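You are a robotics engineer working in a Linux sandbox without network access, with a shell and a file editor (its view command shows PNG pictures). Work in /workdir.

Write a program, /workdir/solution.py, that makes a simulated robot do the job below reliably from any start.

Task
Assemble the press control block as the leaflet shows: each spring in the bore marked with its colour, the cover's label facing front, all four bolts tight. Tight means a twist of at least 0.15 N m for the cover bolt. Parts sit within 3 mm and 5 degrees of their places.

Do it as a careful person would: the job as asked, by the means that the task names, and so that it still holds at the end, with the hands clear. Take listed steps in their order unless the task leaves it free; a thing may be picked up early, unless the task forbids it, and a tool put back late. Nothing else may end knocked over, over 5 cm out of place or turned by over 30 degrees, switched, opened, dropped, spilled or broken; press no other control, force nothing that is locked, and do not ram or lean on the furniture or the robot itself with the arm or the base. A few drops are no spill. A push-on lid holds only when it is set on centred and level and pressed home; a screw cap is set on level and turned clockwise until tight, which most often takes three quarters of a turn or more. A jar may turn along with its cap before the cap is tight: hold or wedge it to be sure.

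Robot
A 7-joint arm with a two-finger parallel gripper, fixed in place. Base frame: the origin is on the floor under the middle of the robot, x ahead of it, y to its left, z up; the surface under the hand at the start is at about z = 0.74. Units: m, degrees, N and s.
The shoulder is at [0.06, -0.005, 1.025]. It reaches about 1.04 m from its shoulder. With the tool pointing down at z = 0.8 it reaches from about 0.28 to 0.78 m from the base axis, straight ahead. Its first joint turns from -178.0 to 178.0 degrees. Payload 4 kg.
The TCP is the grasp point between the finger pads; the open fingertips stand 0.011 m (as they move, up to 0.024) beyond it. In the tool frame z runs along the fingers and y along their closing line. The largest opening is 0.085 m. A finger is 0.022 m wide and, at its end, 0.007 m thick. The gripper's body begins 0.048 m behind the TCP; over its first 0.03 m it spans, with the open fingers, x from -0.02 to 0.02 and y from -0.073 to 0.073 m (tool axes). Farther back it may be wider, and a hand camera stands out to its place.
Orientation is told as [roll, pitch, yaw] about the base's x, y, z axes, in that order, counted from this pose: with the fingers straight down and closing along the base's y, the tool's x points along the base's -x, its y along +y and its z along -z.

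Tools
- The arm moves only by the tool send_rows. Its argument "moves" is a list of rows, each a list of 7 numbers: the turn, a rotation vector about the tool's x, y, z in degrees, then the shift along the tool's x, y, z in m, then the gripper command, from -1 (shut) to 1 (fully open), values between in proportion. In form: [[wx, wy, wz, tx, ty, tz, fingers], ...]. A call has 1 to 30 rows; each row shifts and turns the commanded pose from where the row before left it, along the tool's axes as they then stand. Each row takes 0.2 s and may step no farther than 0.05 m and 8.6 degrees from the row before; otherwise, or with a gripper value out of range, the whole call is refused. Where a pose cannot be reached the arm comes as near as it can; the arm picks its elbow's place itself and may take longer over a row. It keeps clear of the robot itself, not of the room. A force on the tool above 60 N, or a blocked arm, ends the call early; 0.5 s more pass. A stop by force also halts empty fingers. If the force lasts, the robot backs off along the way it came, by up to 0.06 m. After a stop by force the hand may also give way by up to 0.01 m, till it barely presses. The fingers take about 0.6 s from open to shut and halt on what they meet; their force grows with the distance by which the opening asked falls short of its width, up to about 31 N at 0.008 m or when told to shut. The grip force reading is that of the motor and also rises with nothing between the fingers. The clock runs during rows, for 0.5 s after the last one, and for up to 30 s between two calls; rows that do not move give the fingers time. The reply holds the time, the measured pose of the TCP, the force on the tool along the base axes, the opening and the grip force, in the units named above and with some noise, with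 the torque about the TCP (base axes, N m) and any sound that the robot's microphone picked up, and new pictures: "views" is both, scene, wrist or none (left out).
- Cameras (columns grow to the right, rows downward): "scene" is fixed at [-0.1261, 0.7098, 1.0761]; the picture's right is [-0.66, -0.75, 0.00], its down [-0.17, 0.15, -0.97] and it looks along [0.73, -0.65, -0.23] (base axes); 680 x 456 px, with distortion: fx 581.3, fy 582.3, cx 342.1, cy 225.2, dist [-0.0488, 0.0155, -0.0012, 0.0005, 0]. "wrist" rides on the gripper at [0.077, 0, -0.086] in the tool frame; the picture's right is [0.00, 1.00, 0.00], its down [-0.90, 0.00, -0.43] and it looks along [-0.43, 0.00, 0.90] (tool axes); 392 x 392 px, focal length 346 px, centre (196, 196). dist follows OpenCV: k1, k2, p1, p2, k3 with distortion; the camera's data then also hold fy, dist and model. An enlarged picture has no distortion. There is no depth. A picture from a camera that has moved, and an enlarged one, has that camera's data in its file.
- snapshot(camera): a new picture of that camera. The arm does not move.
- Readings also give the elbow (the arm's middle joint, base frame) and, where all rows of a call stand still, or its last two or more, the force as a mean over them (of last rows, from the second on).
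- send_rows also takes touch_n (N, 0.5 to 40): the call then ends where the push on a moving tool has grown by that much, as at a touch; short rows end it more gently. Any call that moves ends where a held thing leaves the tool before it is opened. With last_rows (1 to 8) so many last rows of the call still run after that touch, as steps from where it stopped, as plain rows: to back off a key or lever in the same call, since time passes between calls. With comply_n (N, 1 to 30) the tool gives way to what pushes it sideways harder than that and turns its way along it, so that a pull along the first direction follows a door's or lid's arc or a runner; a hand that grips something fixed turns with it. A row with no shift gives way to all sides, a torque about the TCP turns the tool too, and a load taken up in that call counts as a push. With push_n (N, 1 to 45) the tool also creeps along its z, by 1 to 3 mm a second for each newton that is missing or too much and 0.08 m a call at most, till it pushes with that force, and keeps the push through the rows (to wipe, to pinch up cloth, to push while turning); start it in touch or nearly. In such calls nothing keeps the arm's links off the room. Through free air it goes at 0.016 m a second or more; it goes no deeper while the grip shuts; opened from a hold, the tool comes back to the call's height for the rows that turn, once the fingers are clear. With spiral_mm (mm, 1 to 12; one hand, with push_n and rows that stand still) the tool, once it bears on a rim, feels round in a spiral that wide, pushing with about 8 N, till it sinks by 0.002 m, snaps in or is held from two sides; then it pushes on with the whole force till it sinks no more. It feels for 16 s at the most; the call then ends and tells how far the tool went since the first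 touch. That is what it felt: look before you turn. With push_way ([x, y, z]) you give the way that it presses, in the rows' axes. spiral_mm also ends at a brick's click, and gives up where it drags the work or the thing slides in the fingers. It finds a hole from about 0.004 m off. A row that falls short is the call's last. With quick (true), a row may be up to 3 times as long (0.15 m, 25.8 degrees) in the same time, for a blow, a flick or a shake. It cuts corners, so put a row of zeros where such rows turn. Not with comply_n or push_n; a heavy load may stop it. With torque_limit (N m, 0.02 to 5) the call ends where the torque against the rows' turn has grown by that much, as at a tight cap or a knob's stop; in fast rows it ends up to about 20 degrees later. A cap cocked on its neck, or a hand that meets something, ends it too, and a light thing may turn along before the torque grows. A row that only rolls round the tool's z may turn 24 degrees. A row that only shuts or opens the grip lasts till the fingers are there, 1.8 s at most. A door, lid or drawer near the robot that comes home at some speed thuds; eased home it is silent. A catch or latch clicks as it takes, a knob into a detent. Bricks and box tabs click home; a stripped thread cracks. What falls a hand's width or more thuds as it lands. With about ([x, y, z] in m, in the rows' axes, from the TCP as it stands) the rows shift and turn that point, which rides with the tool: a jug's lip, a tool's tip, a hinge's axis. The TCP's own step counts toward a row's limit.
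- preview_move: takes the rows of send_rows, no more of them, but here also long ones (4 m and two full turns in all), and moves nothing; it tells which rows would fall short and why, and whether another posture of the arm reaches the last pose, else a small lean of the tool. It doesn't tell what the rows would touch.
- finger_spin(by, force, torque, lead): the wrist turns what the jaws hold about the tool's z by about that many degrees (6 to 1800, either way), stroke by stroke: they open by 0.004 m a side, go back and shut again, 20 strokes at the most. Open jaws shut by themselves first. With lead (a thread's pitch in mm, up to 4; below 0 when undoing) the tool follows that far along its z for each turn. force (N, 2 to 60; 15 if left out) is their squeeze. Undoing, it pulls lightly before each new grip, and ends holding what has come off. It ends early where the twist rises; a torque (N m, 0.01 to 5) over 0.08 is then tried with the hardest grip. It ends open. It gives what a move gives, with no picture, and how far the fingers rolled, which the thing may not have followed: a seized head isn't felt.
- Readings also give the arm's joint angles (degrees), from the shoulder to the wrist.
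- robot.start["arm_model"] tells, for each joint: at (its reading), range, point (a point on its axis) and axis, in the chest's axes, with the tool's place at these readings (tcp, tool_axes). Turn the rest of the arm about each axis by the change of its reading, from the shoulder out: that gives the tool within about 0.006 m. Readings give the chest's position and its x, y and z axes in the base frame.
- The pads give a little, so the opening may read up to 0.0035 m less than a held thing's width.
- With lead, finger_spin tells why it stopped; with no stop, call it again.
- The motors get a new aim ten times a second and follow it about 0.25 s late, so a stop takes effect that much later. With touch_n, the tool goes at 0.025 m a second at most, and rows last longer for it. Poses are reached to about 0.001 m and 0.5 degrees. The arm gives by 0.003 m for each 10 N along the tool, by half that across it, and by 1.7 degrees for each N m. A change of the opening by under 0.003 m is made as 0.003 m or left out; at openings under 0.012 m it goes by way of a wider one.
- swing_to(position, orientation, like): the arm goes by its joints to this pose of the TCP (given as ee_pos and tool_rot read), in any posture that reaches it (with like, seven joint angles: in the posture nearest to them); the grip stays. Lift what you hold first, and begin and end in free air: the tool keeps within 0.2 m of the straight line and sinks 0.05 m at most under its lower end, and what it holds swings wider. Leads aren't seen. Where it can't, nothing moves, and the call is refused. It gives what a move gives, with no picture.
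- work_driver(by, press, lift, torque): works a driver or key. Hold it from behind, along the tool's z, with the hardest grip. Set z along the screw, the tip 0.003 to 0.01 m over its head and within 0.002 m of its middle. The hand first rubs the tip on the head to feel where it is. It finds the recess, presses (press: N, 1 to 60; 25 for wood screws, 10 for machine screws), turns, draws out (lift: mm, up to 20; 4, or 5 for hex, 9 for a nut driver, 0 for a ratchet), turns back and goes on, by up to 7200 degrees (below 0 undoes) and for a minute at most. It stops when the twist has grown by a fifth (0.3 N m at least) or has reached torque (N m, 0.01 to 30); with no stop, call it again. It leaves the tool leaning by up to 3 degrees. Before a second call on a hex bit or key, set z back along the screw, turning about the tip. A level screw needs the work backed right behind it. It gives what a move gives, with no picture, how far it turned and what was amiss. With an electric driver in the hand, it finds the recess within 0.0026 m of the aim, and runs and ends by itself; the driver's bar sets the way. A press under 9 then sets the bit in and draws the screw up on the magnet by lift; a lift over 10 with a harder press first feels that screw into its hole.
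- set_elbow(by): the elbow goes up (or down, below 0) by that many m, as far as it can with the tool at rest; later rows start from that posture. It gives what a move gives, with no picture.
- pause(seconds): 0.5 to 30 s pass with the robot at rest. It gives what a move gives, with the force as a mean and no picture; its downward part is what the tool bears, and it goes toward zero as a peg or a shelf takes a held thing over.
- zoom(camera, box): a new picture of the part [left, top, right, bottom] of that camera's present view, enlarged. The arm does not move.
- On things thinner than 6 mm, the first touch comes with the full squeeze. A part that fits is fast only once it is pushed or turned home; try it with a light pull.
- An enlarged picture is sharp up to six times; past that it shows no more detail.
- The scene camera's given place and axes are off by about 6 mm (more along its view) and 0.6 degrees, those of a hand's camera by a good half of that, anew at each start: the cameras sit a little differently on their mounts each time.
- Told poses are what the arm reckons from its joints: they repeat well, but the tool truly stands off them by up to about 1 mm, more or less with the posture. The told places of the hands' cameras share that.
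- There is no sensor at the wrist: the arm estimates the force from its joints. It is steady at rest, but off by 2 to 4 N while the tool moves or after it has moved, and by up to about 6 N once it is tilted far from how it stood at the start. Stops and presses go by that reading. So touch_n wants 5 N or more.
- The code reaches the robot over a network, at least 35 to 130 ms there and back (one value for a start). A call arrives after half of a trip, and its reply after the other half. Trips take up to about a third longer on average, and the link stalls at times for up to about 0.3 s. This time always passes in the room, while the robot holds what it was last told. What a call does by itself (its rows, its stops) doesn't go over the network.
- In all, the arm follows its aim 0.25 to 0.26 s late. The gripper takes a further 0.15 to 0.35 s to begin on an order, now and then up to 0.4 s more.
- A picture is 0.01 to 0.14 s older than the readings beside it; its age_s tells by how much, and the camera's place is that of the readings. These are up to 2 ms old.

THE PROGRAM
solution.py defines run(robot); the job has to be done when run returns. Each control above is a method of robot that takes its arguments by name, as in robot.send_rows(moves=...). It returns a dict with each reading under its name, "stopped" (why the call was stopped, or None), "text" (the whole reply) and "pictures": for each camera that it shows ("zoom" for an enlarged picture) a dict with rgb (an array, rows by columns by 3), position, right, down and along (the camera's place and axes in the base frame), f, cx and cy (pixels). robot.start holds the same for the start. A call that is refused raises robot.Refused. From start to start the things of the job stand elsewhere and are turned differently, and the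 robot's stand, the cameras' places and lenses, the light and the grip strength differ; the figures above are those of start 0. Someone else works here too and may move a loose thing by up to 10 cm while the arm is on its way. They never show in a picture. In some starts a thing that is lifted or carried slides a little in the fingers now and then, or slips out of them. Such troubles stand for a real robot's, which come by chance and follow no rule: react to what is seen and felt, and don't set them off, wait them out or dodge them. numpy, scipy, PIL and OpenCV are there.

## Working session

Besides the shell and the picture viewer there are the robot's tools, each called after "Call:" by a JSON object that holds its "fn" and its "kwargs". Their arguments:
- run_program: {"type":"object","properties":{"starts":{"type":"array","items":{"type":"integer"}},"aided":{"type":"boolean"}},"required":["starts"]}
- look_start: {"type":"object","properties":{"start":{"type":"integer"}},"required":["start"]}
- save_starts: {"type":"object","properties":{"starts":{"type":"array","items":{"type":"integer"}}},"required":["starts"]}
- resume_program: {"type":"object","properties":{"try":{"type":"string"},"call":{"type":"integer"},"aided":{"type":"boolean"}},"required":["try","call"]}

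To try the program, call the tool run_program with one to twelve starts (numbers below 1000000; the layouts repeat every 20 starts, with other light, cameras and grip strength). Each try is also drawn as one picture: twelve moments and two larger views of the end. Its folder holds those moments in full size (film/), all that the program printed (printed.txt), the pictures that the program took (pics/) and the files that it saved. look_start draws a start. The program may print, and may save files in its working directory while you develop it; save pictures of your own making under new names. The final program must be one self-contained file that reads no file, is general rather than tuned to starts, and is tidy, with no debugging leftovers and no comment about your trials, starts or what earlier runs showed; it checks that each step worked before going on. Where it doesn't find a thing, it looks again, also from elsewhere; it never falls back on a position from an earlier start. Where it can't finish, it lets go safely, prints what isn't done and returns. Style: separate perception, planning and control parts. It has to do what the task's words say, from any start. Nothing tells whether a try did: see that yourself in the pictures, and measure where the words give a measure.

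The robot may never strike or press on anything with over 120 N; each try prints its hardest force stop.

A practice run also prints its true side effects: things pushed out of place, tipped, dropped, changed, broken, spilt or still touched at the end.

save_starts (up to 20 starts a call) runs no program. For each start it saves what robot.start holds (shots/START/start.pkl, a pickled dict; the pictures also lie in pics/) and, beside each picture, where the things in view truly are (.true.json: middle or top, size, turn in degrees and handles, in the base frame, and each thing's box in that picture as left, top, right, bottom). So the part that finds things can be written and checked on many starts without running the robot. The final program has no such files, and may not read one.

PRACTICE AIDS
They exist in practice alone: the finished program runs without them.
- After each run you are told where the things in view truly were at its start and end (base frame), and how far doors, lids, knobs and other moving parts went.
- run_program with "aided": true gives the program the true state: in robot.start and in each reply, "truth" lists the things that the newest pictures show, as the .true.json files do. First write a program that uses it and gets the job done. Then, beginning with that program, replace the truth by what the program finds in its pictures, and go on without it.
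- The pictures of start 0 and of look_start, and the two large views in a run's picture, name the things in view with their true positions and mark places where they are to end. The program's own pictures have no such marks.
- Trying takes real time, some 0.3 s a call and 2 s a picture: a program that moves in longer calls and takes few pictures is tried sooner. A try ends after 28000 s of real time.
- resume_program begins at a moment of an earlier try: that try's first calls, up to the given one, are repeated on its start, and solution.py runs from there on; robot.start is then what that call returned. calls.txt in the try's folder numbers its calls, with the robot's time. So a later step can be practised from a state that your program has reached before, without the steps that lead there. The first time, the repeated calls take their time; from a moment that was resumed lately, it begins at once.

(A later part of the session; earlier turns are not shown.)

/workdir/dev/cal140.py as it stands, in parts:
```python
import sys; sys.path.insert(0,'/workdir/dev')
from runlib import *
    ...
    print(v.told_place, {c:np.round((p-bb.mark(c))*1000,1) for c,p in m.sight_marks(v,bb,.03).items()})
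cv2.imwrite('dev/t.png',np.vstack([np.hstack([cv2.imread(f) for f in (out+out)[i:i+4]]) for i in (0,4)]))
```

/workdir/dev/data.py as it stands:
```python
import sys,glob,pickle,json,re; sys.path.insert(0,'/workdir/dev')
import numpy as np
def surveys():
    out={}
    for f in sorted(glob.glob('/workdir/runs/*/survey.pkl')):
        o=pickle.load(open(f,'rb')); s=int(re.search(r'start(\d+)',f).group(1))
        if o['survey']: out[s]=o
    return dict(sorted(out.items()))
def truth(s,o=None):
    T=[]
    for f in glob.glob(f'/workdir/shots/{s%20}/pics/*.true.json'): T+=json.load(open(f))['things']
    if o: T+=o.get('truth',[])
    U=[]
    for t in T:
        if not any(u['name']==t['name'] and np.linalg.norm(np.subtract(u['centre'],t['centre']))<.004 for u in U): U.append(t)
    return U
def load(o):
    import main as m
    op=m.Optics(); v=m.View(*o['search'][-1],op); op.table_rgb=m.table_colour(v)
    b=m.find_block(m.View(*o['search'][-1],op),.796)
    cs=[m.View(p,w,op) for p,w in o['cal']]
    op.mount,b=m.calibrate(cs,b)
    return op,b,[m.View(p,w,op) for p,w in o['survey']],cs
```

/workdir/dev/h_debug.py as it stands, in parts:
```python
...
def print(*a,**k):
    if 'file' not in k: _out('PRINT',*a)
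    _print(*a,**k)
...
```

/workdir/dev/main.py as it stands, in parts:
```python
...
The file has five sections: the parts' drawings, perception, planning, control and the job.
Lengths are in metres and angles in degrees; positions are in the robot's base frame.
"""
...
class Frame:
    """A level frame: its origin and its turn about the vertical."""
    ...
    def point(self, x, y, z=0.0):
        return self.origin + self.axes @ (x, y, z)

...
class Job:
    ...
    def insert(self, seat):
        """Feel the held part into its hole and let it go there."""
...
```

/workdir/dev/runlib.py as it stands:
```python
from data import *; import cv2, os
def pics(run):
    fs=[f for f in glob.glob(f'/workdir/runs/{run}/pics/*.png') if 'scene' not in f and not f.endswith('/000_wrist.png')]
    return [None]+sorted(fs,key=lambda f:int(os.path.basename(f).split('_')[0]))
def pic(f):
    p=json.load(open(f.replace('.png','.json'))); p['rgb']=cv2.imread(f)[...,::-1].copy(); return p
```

Call:
{"fn": "run_program", "kwargs": {"starts": [148,149,150,151,152,153,154,155,156,157,158,159]}}

```text
start 148: the program ran to its end; ended at 1020 s after 714 calls; force stops 0; side effects: none; picture: runs/057_start148/film.png
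truly, at the start (base frame, m): valve cage middle [0.387, 0.285, 0.767], turned 139.0 degrees; hollow poppet middle [0.464, 0.42, 0.767], turned -42.0 degrees; green poppet spring middle [0.605, 0.335, 0.766], turned -90.0 degrees; valve cage middle [0.742, 0.383, 0.767], turned 144.0 degrees; hollow poppet middle [0.743, 0.452, 0.767], turned 40.0 degrees; red poppet spring middle [0.605, 0.427, 0.766], turned -90.0 degrees; valve cage middle [0.481, 0.24, 0.767], turned 133.0 degrees; hollow poppet middle [0.378, 0.419, 0.767], turned -22.0 degrees; blue poppet spring middle [0.605, 0.381, 0.766], turned -90.0 degrees; dowel pin middle [0.6, 0.009, 0.755], turned -46.0 degrees; dowel pin middle [0.474, -0.027, 0.755], turned 169.0 degrees; brass orifice middle [0.488, -0.082, 0.752], turned -172.0 degrees; blue control cover middle [0.559, -0.113, 0.756], turned -83.0 degrees; cover bolt middle [0.625, -0.16, 0.771], turned -90.0 degrees; cover bolt middle [0.625, -0.202, 0.771], turned -90.0 degrees; cover bolt middle [0.625, -0.244, 0.771], turned -90.0 degrees
truly, at the end (base frame, m): blue control cover middle [0.58, 0.15, 0.812], turned -90.0 degrees; cover bolt middle [0.562, 0.232, 0.809], turned 42.0 degrees; cover bolt middle [0.598, 0.068, 0.809], turned 27.0 degrees; cover bolt middle [0.562, 0.068, 0.809], turned 44.0 degrees; cover bolt middle [0.598, 0.232, 0.809], turned 54.0 degrees; press control leaflet middle [0.769, 0.028, 0.873], turned -96.0 degrees; steel press block middle [0.58, 0.15, 0.768], turned -90.0 degrees; red hex key middle [0.535, -0.26, 0.785], turned -90.0 degrees
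cage in the green bore: the cage is not where it was
The block is assembled.

start 149: the program ran to its end; ended at 1114 s after 730 calls; force stops 0; side effects: none; picture: runs/057_start149/film.png
truly, at the start (base frame, m): valve cage middle [0.511, 0.368, 0.767], turned -15.0 degrees; hollow poppet middle [0.859, 0.316, 0.767], turned 68.0 degrees; green poppet spring middle [0.66, 0.148, 0.759], turned 67.0 degrees; valve cage middle [0.51, 0.0, 0.767], turned -27.0 degrees; hollow poppet middle [0.624, 0.182, 0.767], turned 76.0 degrees; red poppet spring middle [0.655, 0.277, 0.766], turned -90.0 degrees; valve cage middle [0.756, 0.13, 0.767], turned 7.0 degrees; hollow poppet middle [0.391, 0.138, 0.767], turned -83.0 degrees; blue poppet spring middle [0.655, 0.231, 0.766], turned -90.0 degrees; dowel pin middle [0.727, -0.046, 0.755], turned 55.0 degrees; dowel pin middle [0.766, -0.46, 0.755], turned -121.0 degrees; brass orifice middle [0.764, 0.016, 0.752], turned -36.0 degrees; blue control cover middle [0.467, -0.134, 0.756], turned -123.0 degrees; cover bolt middle [0.675, -0.31, 0.771], turned -90.0 degrees; cover bolt middle [0.675, -0.352, 0.771], turned -90.0 degrees; cover bolt middle [0.675, -0.394, 0.771], turned -90.0 degrees
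truly, at the end (base frame, m): blue control cover middle [0.63, 0.0, 0.812], turned -89.0 degrees; cover bolt middle [0.648, 0.082, 0.809], turned 50.0 degrees; cover bolt middle [0.612, 0.082, 0.809], turned 65.0 degrees; cover bolt middle [0.612, -0.082, 0.809], turned -127.0 degrees; cover bolt middle [0.648, -0.082, 0.809], turned -154.0 degrees; steel press block middle [0.63, 0.0, 0.768], turned -90.0 degrees; press control leaflet middle [0.949, -0.032, 0.873], turned -106.0 degrees; red hex key middle [0.585, -0.41, 0.785], turned -90.0 degrees
The block is assembled.

start 150: the program ran to its end; ended at 1083 s after 738 calls; force stops 0; side effects: none; picture: runs/057_start150/film.png
truly, at the start (base frame, m): valve cage middle [0.498, 0.19, 0.767], turned -52.0 degrees; hollow poppet middle [0.568, 0.538, 0.767], turned -42.0 degrees; green poppet spring middle [0.684, 0.178, 0.759], turned -160.0 degrees; valve cage middle [0.444, 0.356, 0.767], turned 46.0 degrees; hollow poppet middle [0.48, 0.083, 0.767], turned 124.0 degrees; red poppet spring middle [0.605, 0.327, 0.766], turned -90.0 degrees; valve cage middle [0.705, 0.32, 0.767], turned 6.0 degrees; hollow poppet middle [0.388, 0.324, 0.767], turned 2.0 degrees; blue poppet spring middle [0.605, 0.281, 0.766], turned -90.0 degrees; dowel pin middle [0.47, -0.08, 0.755], turned 89.0 degrees; dowel pin middle [0.709, -0.163, 0.755], turned -70.0 degrees; brass orifice middle [0.493, 0.008, 0.752], turned -127.0 degrees; blue control cover middle [0.504, -0.214, 0.756], turned 61.0 degrees; cover bolt middle [0.625, -0.26, 0.771], turned -90.0 degrees; cover bolt middle [0.625, -0.302, 0.771], turned -90.0 degrees; cover bolt middle [0.625, -0.344, 0.771], turned -90.0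 degrees
truly, at the end (base frame, m): blue control cover middle [0.579, 0.05, 0.812], turned -90.0 degrees; cover bolt middle [0.598, -0.032, 0.809], turned 13.0 degrees; cover bolt middle [0.562, 0.132, 0.809], turned 46.0 degrees; cover bolt middle [0.562, -0.032, 0.809], turned 48.0 degrees; cover bolt middle [0.598, 0.132, 0.809], turned 46.0 degrees; steel press block middle [0.58, 0.05, 0.768], turned -90.0 degrees; press control leaflet middle [0.872, 0.143, 0.873], turned -86.0 degrees; red hex key middle [0.535, -0.36, 0.785], turned -90.0 degrees
cage in the green bore: it slipped out of the fingers
The block is assembled.

start 151: the program ran to its end; ended at 1109 s after 766 calls; force stops 0; side effects: none; picture: runs/057_start151/film.png
truly, at the start (base frame, m): valve cage middle [0.701, 0.081, 0.767], turned 44.0 degrees; hollow poppet middle [0.65, 0.55, 0.767], turned 5.0 degrees; green poppet spring middle [0.605, 0.285, 0.766], turned -90.0 degrees; valve cage middle [0.503, 0.128, 0.767], turned -90.0 degrees; hollow poppet middle [0.38, 0.088, 0.767], turned 11.0 degrees; red poppet spring middle [0.605, 0.377, 0.766], turned -90.0 degrees; valve cage middle [0.336, 0.206, 0.767], turned -111.0 degrees; hollow poppet middle [0.45, 0.407, 0.767], turned 91.0 degrees; blue poppet spring middle [0.605, 0.331, 0.766], turned -90.0 degrees; dowel pin middle [0.661, -0.165, 0.755], turned 74.0 degrees; dowel pin middle [0.692, -0.074, 0.755], turned 67.0 degrees; brass orifice middle [0.71, 0.031, 0.752], turned -174.0 degrees; blue control cover middle [0.534, -0.131, 0.756], turned -109.0 degrees; cover bolt middle [0.625, -0.21, 0.771], turned -90.0 degrees; cover bolt middle [0.625, -0.252, 0.771], turned -90.0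 degrees; cover bolt middle [0.625, -0.294, 0.771], turned -90.0 degrees
truly, at the end (base frame, m): blue control cover middle [0.58, 0.1, 0.812], turned -90.0 degrees; cover bolt middle [0.598, 0.018, 0.809], turned 3.0 degrees; cover bolt middle [0.562, 0.182, 0.809], turned 46.0 degrees; cover bolt middle [0.562, 0.018, 0.809], turned 53.0 degrees; cover bolt middle [0.598, 0.182, 0.809], turned 43.0 degrees; steel press block middle [0.58, 0.1, 0.768], turned -90.0 degrees; press control leaflet middle [0.882, 0.188, 0.873], turned -93.0 degrees; red hex key middle [0.535, -0.31, 0.785], turned -90.0 degrees
cage in the green bore: it slipped out of the fingers
poppet in the red bore: it slipped out of the fingers
The block is assembled.

start 152: the program ran to its end; ended at 1140 s after 801 calls; force stops 0; side effects: none; picture: runs/057_start152/film.png
truly, at the start (base frame, m): valve cage middle [0.739, 0.388, 0.767], turned -3.0 degrees; hollow poppet middle [0.542, 0.254, 0.767], turned -85.0 degrees; green poppet spring middle [0.605, 0.235, 0.766], turned -90.0 degrees; valve cage middle [0.681, 0.079, 0.767], turned 129.0 degrees; hollow poppet middle [0.539, 0.176, 0.767], turned -176.0 degrees; red poppet spring middle [0.605, 0.327, 0.766], turned -90.0 degrees; valve cage middle [0.743, 0.447, 0.767], turned -110.0 degrees; hollow poppet middle [0.495, 0.199, 0.767], turned 152.0 degrees; blue poppet spring middle [0.605, 0.281, 0.766], turned -90.0 degrees; dowel pin middle [0.498, 0.035, 0.755], turned 150.0 degrees; dowel pin middle [0.594, -0.35, 0.755], turned 38.0 degrees; brass orifice middle [0.709, -0.064, 0.752], turned -85.0 degrees; blue control cover middle [0.482, -0.172, 0.756], turned -62.0 degrees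; cover bolt middle [0.625, -0.26, 0.771], turned -90.0 degrees; cover bolt middle [0.625, -0.302, 0.771], turned -90.0 degrees; cover bolt middle [0.625, -0.344, 0.771], turned -90.0 degrees
truly, at the end (base frame, m): blue control cover middle [0.58, 0.05, 0.812], turned -90.0 degrees; cover bolt middle [0.562, -0.032, 0.809], turned -140.0 degrees; cover bolt middle [0.598, -0.032, 0.809], turned 165.0 degrees; cover bolt middle [0.563, 0.132, 0.809], turned 43.0 degrees; cover bolt middle [0.599, 0.132, 0.809], turned 29.0 degrees; steel press block middle [0.58, 0.05, 0.768], turned -90.0 degrees; press control leaflet middle [0.878, 0.125, 0.873], turned -101.0 degrees; red hex key middle [0.535, -0.36, 0.785], turned -90.0 degrees
cage in the blue bore: it slipped out of the fingers
The block is assembled.

start 153: the program ran to its end; ended at 994 s after 658 calls; force stops 0; side effects: none; picture: runs/057_start153/film.png
truly, at the start (base frame, m): valve cage middle [0.509, 0.221, 0.767], turned 16.0 degrees; hollow poppet middle [0.656, 0.165, 0.767], turned 132.0 degrees; green poppet spring middle [0.605, 0.135, 0.766], turned -90.0 degrees; valve cage middle [0.666, -0.035, 0.767], turned 150.0 degrees; hollow poppet middle [0.666, 0.114, 0.767], turned -109.0 degrees; red poppet spring middle [0.605, 0.227, 0.766], turned -90.0 degrees; valve cage middle [0.678, 0.47, 0.767], turned -164.0 degrees; hollow poppet middle [0.352, 0.196, 0.767], turned 145.0 degrees; blue poppet spring middle [0.605, 0.181, 0.766], turned -90.0 degrees; dowel pin middle [0.503, -0.069, 0.755], turned 13.0 degrees; dowel pin middle [0.688, -0.096, 0.755], turned 177.0 degrees; brass orifice middle [0.667, -0.317, 0.752], turned 99.0 degrees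; blue control cover middle [0.443, -0.31, 0.756], turned -153.0 degrees; cover bolt middle [0.625, -0.36, 0.771], turned -90.0 degrees; cover bolt middle [0.625, -0.402, 0.771], turned -90.0 degrees; cover bolt middle [0.625, -0.444, 0.771], turned -90.0 degrees
truly, at the end (base frame, m): blue control cover middle [0.58, -0.049, 0.812], turned -90.0 degrees; cover bolt middle [0.562, -0.131, 0.809], turned -103.0 degrees; cover bolt middle [0.598, 0.033, 0.809], turned 60.0 degrees; cover bolt middle [0.598, -0.131, 0.809], turned -88.0 degrees; cover bolt middle [0.562, 0.033, 0.809], turned 45.0 degrees; steel press block middle [0.58, -0.049, 0.768], turned -90.0 degrees; press control leaflet middle [0.867, -0.032, 0.873], turned -101.0 degrees; red hex key middle [0.535, -0.46, 0.785], turned -90.0 degrees
The block is assembled.

start 154: the program ran to its end; ended at 1051 s after 695 calls; force stops 0; side effects: none; picture: runs/057_start154/film.png
truly, at the start (base frame, m): valve cage middle [0.688, 0.15, 0.767], turned -140.0 degrees; hollow poppet middle [0.745, 0.555, 0.767], turned 119.0 degrees; green poppet spring middle [0.605, 0.335, 0.766], turned -90.0 degrees; valve cage middle [0.545, 0.541, 0.767], turned 156.0 degrees; hollow poppet middle [0.669, 0.427, 0.767], turned -101.0 degrees; red poppet spring middle [0.605, 0.427, 0.766], turned -90.0 degrees; valve cage middle [0.68, 0.26, 0.767], turned -45.0 degrees; hollow poppet middle [0.398, 0.411, 0.767], turned -83.0 degrees; blue poppet spring middle [0.605, 0.381, 0.766], turned -90.0 degrees; dowel pin middle [0.679, -0.059, 0.755], turned -163.0 degrees; dowel pin middle [0.492, 0.08, 0.755], turned -35.0 degrees; brass orifice middle [0.44, 0.091, 0.752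], turned 110.0 degrees; blue control cover middle [0.558, -0.064, 0.756], turned -98.0 degrees; cover bolt middle [0.625, -0.16, 0.771], turned -90.0 degrees; cover bolt middle [0.625, -0.202, 0.771], turned -90.0 degrees; cover bolt middle [0.625, -0.244, 0.771], turned -90.0 degrees
truly, at the end (base frame, m): blue control cover middle [0.581, 0.15, 0.812], turned -90.0 degrees; cover bolt middle [0.599, 0.068, 0.809], turned -35.0 degrees; cover bolt middle [0.562, 0.232, 0.809], turned 20.0 degrees; cover bolt middle [0.563, 0.068, 0.809], turned 42.0 degrees; cover bolt middle [0.598, 0.232, 0.809], turned 53.0 degrees; steel press block middle [0.58, 0.15, 0.768], turned -90.0 degrees; press control leaflet middle [0.882, 0.066, 0.873], turned -89.0 degrees; red hex key middle [0.535, -0.26, 0.785], turned -90.0 degrees
The block is assembled.

start 155: the program ran to its end; ended at 1068 s after 693 calls; force stops 0; side effects: none; picture: runs/057_start155/film.png
truly, at the start (base frame, m): valve cage middle [0.673, 0.487, 0.767], turned -133.0 degrees; hollow poppet middle [0.345, 0.26, 0.767], turned 147.0 degrees; green poppet spring middle [0.549, 0.335, 0.759], turned -58.0 degrees; valve cage middle [0.463, 0.059, 0.767], turned -35.0 degrees; hollow poppet middle [0.424, 0.349, 0.767], turned 30.0 degrees; red poppet spring middle [0.605, 0.427, 0.766], turned -90.0 degrees; valve cage middle [0.463, 0.243, 0.767], turned -127.0 degrees; hollow poppet middle [0.687, 0.185, 0.767], turned 52.0 degrees; blue poppet spring middle [0.605, 0.381, 0.766], turned -90.0 degrees; dowel pin middle [0.718, -0.249, 0.755], turned 56.0 degrees; dowel pin middle [0.574, -0.37, 0.755], turned 5.0 degrees; brass orifice middle [0.674,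 -0.003, 0.752], turned -152.0 degrees; blue control cover middle [0.419, -0.076, 0.756], turned -100.0 degrees; cover bolt middle [0.625, -0.16, 0.771], turned -90.0 degrees; cover bolt middle [0.625, -0.202, 0.771], turned -90.0 degrees; cover bolt middle [0.625, -0.244, 0.771], turned -90.0 degrees
truly, at the end (base frame, m): blue control cover middle [0.58, 0.15, 0.812], turned -89.0 degrees; cover bolt middle [0.598, 0.068, 0.809], turned 28.0 degrees; cover bolt middle [0.562, 0.232, 0.809], turned 44.0 degrees; cover bolt middle [0.562, 0.068, 0.809], turned 46.0 degrees; cover bolt middle [0.598, 0.232, 0.809], turned 61.0 degrees; steel press block middle [0.58, 0.15, 0.768], turned -90.0 degrees; red hex key middle [0.535, -0.26, 0.785], turned -90.0 degrees; press control leaflet middle [0.898, 0.261, 0.873], turned -106.0 degrees
dowel 2: the dowel is not where it was
The block is assembled.

start 156: the program ran to its end; ended at 1015 s after 679 calls; force stops 0; side effects: none; picture: runs/057_start156/film.png
truly, at the start (base frame, m): valve cage middle [0.477, 0.467, 0.767], turned -14.0 degrees; hollow poppet middle [0.457, 0.53, 0.767], turned -1.0 degrees; green poppet spring middle [0.7, 0.155, 0.759], turned -105.0 degrees; valve cage middle [0.543, 0.219, 0.767], turned 90.0 degrees; hollow poppet middle [0.699, 0.229, 0.767], turned 75.0 degrees; red poppet spring middle [0.655, 0.427, 0.766], turned -90.0 degrees; valve cage middle [0.449, 0.252, 0.767], turned -114.0 degrees; hollow poppet middle [0.804, 0.427, 0.767], turned 61.0 degrees; blue poppet spring middle [0.655, 0.381, 0.766], turned -90.0 degrees; dowel pin middle [0.724, 0.191, 0.755], turned 157.0 degrees; dowel pin middle [0.713, -0.096, 0.755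], turned 105.0 degrees; brass orifice middle [0.524, 0.039, 0.752], turned 127.0 degrees; blue control cover middle [0.502, -0.104, 0.756], turned -55.0 degrees; cover bolt middle [0.675, -0.16, 0.771], turned -90.0 degrees; cover bolt middle [0.675, -0.202, 0.771], turned -90.0 degrees; cover bolt middle [0.675, -0.244, 0.771], turned -90.0 degrees
truly, at the end (base frame, m): blue control cover middle [0.629, 0.15, 0.812], turned -90.0 degrees; cover bolt middle [0.648, 0.068, 0.809], turned -4.0 degrees; cover bolt middle [0.612, 0.232, 0.809], turned 42.0 degrees; cover bolt middle [0.612, 0.068, 0.809], turned 44.0 degrees; cover bolt middle [0.648, 0.232, 0.809], turned 41.0 degrees; steel press block middle [0.63, 0.15, 0.768], turned -90.0 degrees; press control leaflet middle [0.921, 0.032, 0.873], turned -73.0 degrees; red hex key middle [0.585, -0.26, 0.785], turned -90.0 degrees
The block is assembled.

start 157: the program ran to its end; ended at 1023 s after 680 calls; force stops 0; side effects: none; picture: runs/057_start157/film.png
truly, at the start (base frame, m): valve cage middle [0.675, 0.045, 0.767], turned -72.0 degrees; hollow poppet middle [0.316, 0.403, 0.767], turned -105.0 degrees; green poppet spring middle [0.605, 0.235, 0.766], turned -90.0 degrees; valve cage middle [0.521, 0.208, 0.767], turned -60.0 degrees; hollow poppet middle [0.638, 0.531, 0.767], turned 132.0 degrees; red poppet spring middle [0.605, 0.327, 0.766], turned -90.0 degrees; valve cage middle [0.489, 0.004, 0.767], turned -22.0 degrees; hollow poppet middle [0.66, 0.225, 0.767], turned -75.0 degrees; blue poppet spring middle [0.605, 0.281, 0.766], turned -90.0 degrees; dowel pin middle [0.698, -0.314, 0.755], turned -55.0 degrees; dowel pin middle [0.481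, 0.09, 0.755], turned -161.0 degrees; brass orifice middle [0.484, -0.25, 0.752], turned 174.0 degrees; blue control cover middle [0.55, -0.167, 0.756], turned -98.0 degrees; cover bolt middle [0.625, -0.26, 0.771], turned -90.0 degrees; cover bolt middle [0.625, -0.302, 0.771], turned -90.0 degrees; cover bolt middle [0.625, -0.344, 0.771], turned -90.0 degrees
truly, at the end (base frame, m): blue control cover middle [0.58, 0.05, 0.812], turned -91.0 degrees; cover bolt middle [0.598, -0.032, 0.809], turned -176.0 degrees; cover bolt middle [0.562, 0.132, 0.809], turned 83.0 degrees; cover bolt middle [0.562, -0.032, 0.809], turned -141.0 degrees; cover bolt middle [0.598, 0.132, 0.809], turned 71.0 degrees; steel press block middle [0.58, 0.05, 0.768], turned -90.0 degrees; press control leaflet middle [0.878, 0.099, 0.873], turned -103.0 degrees; red hex key middle [0.535, -0.36, 0.785], turned -90.0 degrees
The block is assembled.

start 158: the program ran to its end; ended at 1236 s after 856 calls; force stops 0; side effects: none; picture: runs/057_start158/film.png
truly, at the start (base frame, m): valve cage middle [0.752, 0.422, 0.767], turned 22.0 degrees; hollow poppet middle [0.391, 0.034, 0.767], turned 161.0 degrees; green poppet spring middle [0.493, 0.14, 0.759], turned -27.0 degrees; valve cage middle [0.674, 0.179, 0.767], turned 166.0 degrees; hollow poppet middle [0.754, 0.282, 0.767], turned 92.0 degrees; red poppet spring middle [0.605, 0.277, 0.766], turned -90.0 degrees; valve cage middle [0.71, 0.339, 0.767], turned -177.0 degrees; hollow poppet middle [0.5, 0.419, 0.767], turned -20.0 degrees; blue poppet spring middle [0.605, 0.231, 0.766], turned -90.0 degrees; dowel pin middle [0.724, -0.136, 0.755], turned -19.0 degrees; dowel pin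 middle [0.526, -0.125, 0.755], turned 64.0 degrees; brass orifice middle [0.473, -0.166, 0.752], turned -88.0 degrees; blue control cover middle [0.527, -0.247, 0.756], turned -88.0 degrees; cover bolt middle [0.625, -0.31, 0.771], turned -90.0 degrees; cover bolt middle [0.625, -0.352, 0.771], turned -90.0 degrees; cover bolt middle [0.625, -0.394, 0.771], turned -90.0 degrees
truly, at the end (base frame, m): blue control cover middle [0.579, 0.001, 0.812], turned -90.0 degrees; cover bolt middle [0.598, 0.082, 0.809], turned 26.0 degrees; cover bolt middle [0.562, 0.082, 0.809], turned 37.0 degrees; cover bolt middle [0.562, -0.082, 0.809], turned -81.0 degrees; cover bolt middle [0.598, -0.082, 0.809], turned -117.0 degrees; steel press block middle [0.58, 0.0, 0.768], turned -90.0 degrees; press control leaflet middle [0.905, -0.084, 0.873], turned -71.0 degrees; red hex key middle [0.535, -0.41, 0.785], turned -90.0 degrees
poppet in the blue bore: it slipped out of the fingers
cover: it slipped out of the fingers
The block is assembled.

start 159: the program ran to its end; ended at 1058 s after 728 calls; force stops 0; side effects: none; picture: runs/057_start159/film.png
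truly, at the start (base frame, m): valve cage middle [0.271, 0.507, 0.767], turned -36.0 degrees; hollow poppet middle [0.159, 0.54, 0.767], turned 130.0 degrees; green poppet spring middle [0.398, 0.579, 0.759], turned 37.0 degrees; valve cage middle [0.181, 0.651, 0.767], turned 171.0 degrees; hollow poppet middle [0.253, 0.387, 0.767], turned -72.0 degrees; red poppet spring middle [0.267, 0.659, 0.766], turned -45.0 degrees; valve cage middle [0.155, 0.447, 0.767], turned -126.0 degrees; hollow poppet middle [0.315, 0.757, 0.767], turned 134.0 degrees; blue poppet spring middle [0.3, 0.626, 0.766], turned -45.0 degrees; dowel pin middle [0.728, 0.139, 0.755], turned -132.0 degrees; dowel pin middle [0.744, 0.311, 0.755], turned -14.0 degrees; brass orifice middle [0.566, 0.181, 0.752], turned 168.0 degrees; blue control cover middle [0.42, 0.259, 0.756], turned -16.0 degrees; cover bolt middle [0.697, 0.258, 0.771], turned -45.0 degrees; cover bolt middle [0.726, 0.228, 0.771], turned -45.0 degrees; cover bolt middle [0.756, 0.199, 0.771], turned -45.0 degrees
truly, at the end (base frame, m): blue control cover middle [0.446, 0.446, 0.812], turned -45.0 degrees; cover bolt middle [0.4, 0.516, 0.809], turned 97.0 degrees; cover bolt middle [0.516, 0.4, 0.809], turned -126.0 degrees; cover bolt middle [0.491, 0.375, 0.809], turned -73.0 degrees; cover bolt middle [0.375, 0.491, 0.809], turned 70.0 degrees; steel press block middle [0.445, 0.446, 0.768], turned -45.0 degrees; red hex key middle [0.704, 0.124, 0.785], turned -45.0 degrees
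cage in the red bore: the cage is not where it was
The block is assembled.
```

```bash
cd /workdir; cat > dev/check57.py <<'E'
import sys; sys.path.insert(0,'/workdir/dev')
from runlib import *
import main as m, re
blocks={148:(.58,.15,0),149:(.63,0,0),150:(.58,.05,0),151:(.58,.1,0),152:(.58,.05,0),153:(.58,-.049,0),154:(.58,.15,0),155:(.58,.15,0),156:(.63,.15,0),157:(.58,.05,0),158:(.58,0,0),159:(.445,.446,45)}
tiles=[];ends=[]
for s,(x,y,yaw) in blocks.items():
    run=f'057_start{s}'; P=pics(run)[1:]
    # the last zooms that show a spring's top: seat checks of the three springs
    F=m.Frame(np.array([x,y,.796]),yaw); row=[]
    for by in (.056,0,-.056):
        top=F.point(0,by,.026); best=None
        for f in P:
            if 'zoom' not in f: continue
            p=json.load(open(f.replace('.png','.json')))
            d=top-np.array(p['position']); z=d@p['along']
            u=np.array([p['cx']+p['f']*(d@p['right'])/z,p['cy']+p['f']*(d@p['down'])/z])
            if z>0 and np.linalg.norm(u-196)<45: best=f
        row.append(cv2.resize(cv2.imread(best),(170,170)) if best else np.zeros((170,170,3),np.uint8))
    fs=sorted(glob.glob(f'runs/{run}/film/*'))
    t=np.hstack(row); cv2.putText(t,str(s),(3,15),0,.55,(0,255,255),2); tiles.append(t)
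    ends.append(cv2.imread(f'runs/{run}/film.png')[400:600,960:1280])
cv2.imwrite('dev/t.png',np.vstack([np.hstack(tiles[i:i+3]) for i in range(0,12,3)]))
print(fs)
E
python3 dev/check57.py
```

```text
['runs/057_start159/film/00_0s.png', 'runs/057_start159/film/01_38s.png', 'runs/057_start159/film/02_77s.png', 'runs/057_start159/film/03_128s.png', 'runs/057_start159/film/04_184s.png', 'runs/057_start159/film/05_259s.png', 'runs/057_start159/film/06_361s.png', 'runs/057_start159/film/07_494s.png', 'runs/057_start159/film/08_647s.png', 'runs/057_start159/film/09_796s.png', 'runs/057_start159/film/10_934s.png', 'runs/057_start159/film/11_1058s.png']
```

View /workdir/dev/t.png

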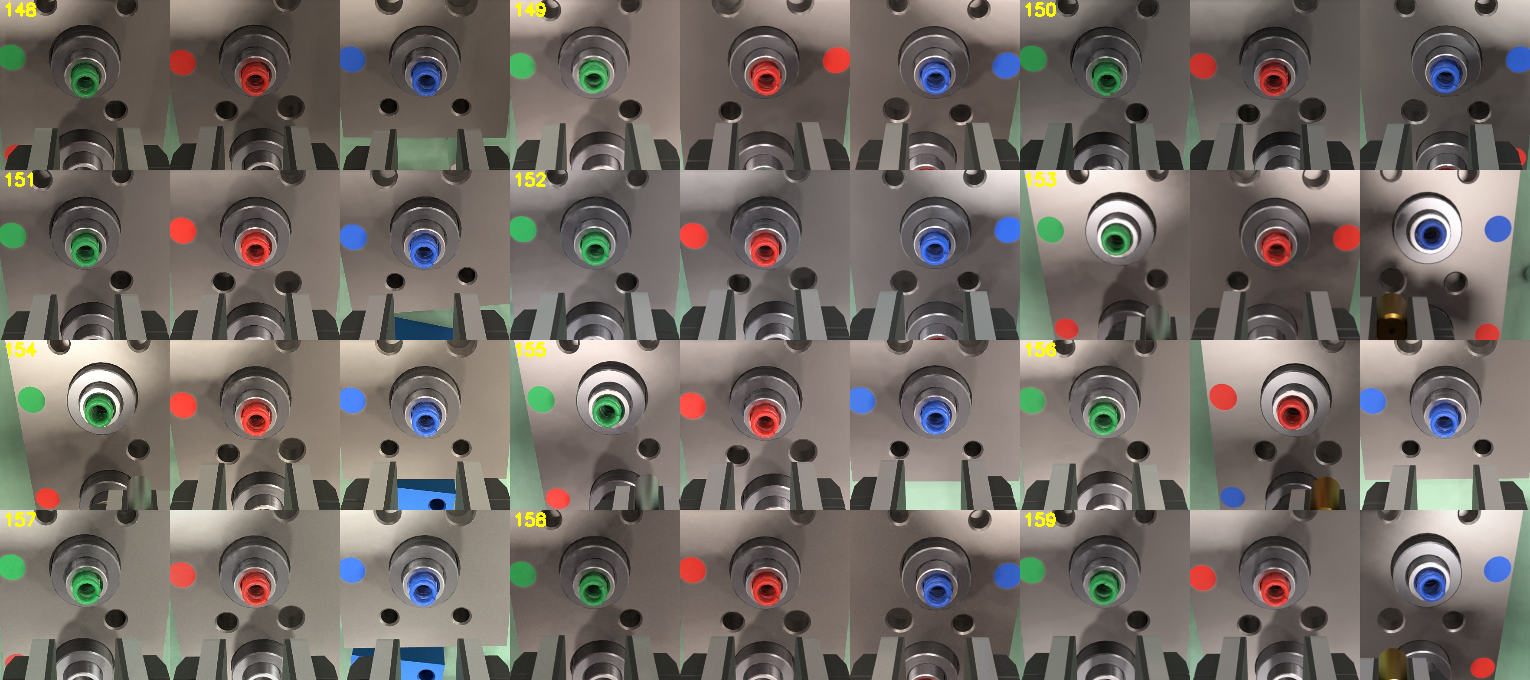

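```bash
cd /workdir; cat > dev/ends.py <<'E'
import sys,glob,cv2,numpy as np
T=[]
for r in sorted(glob.glob(f'runs/{sys.argv[1]}_*')):
    im=cv2.imread(sorted(glob.glob(r+'/film/*'))[-1]); h,w=im.shape[:2]
    im=cv2.resize(im[int(.3*h):int(.9*h),int(.15*w):int(.85*w)],(380,218)); cv2.putText(im,r.split('start')[1],(3,15),0,.55,(0,255,255),2); T.append(im)
while len(T)%4: T.append(T[0]*0)
cv2.imwrite('dev/t.png',np.vstack([np.hstack(T[i:i+4]) for i in range(0,len(T),4)]))
E
python3 dev/ends.py 057
```

```text
(no output)
```

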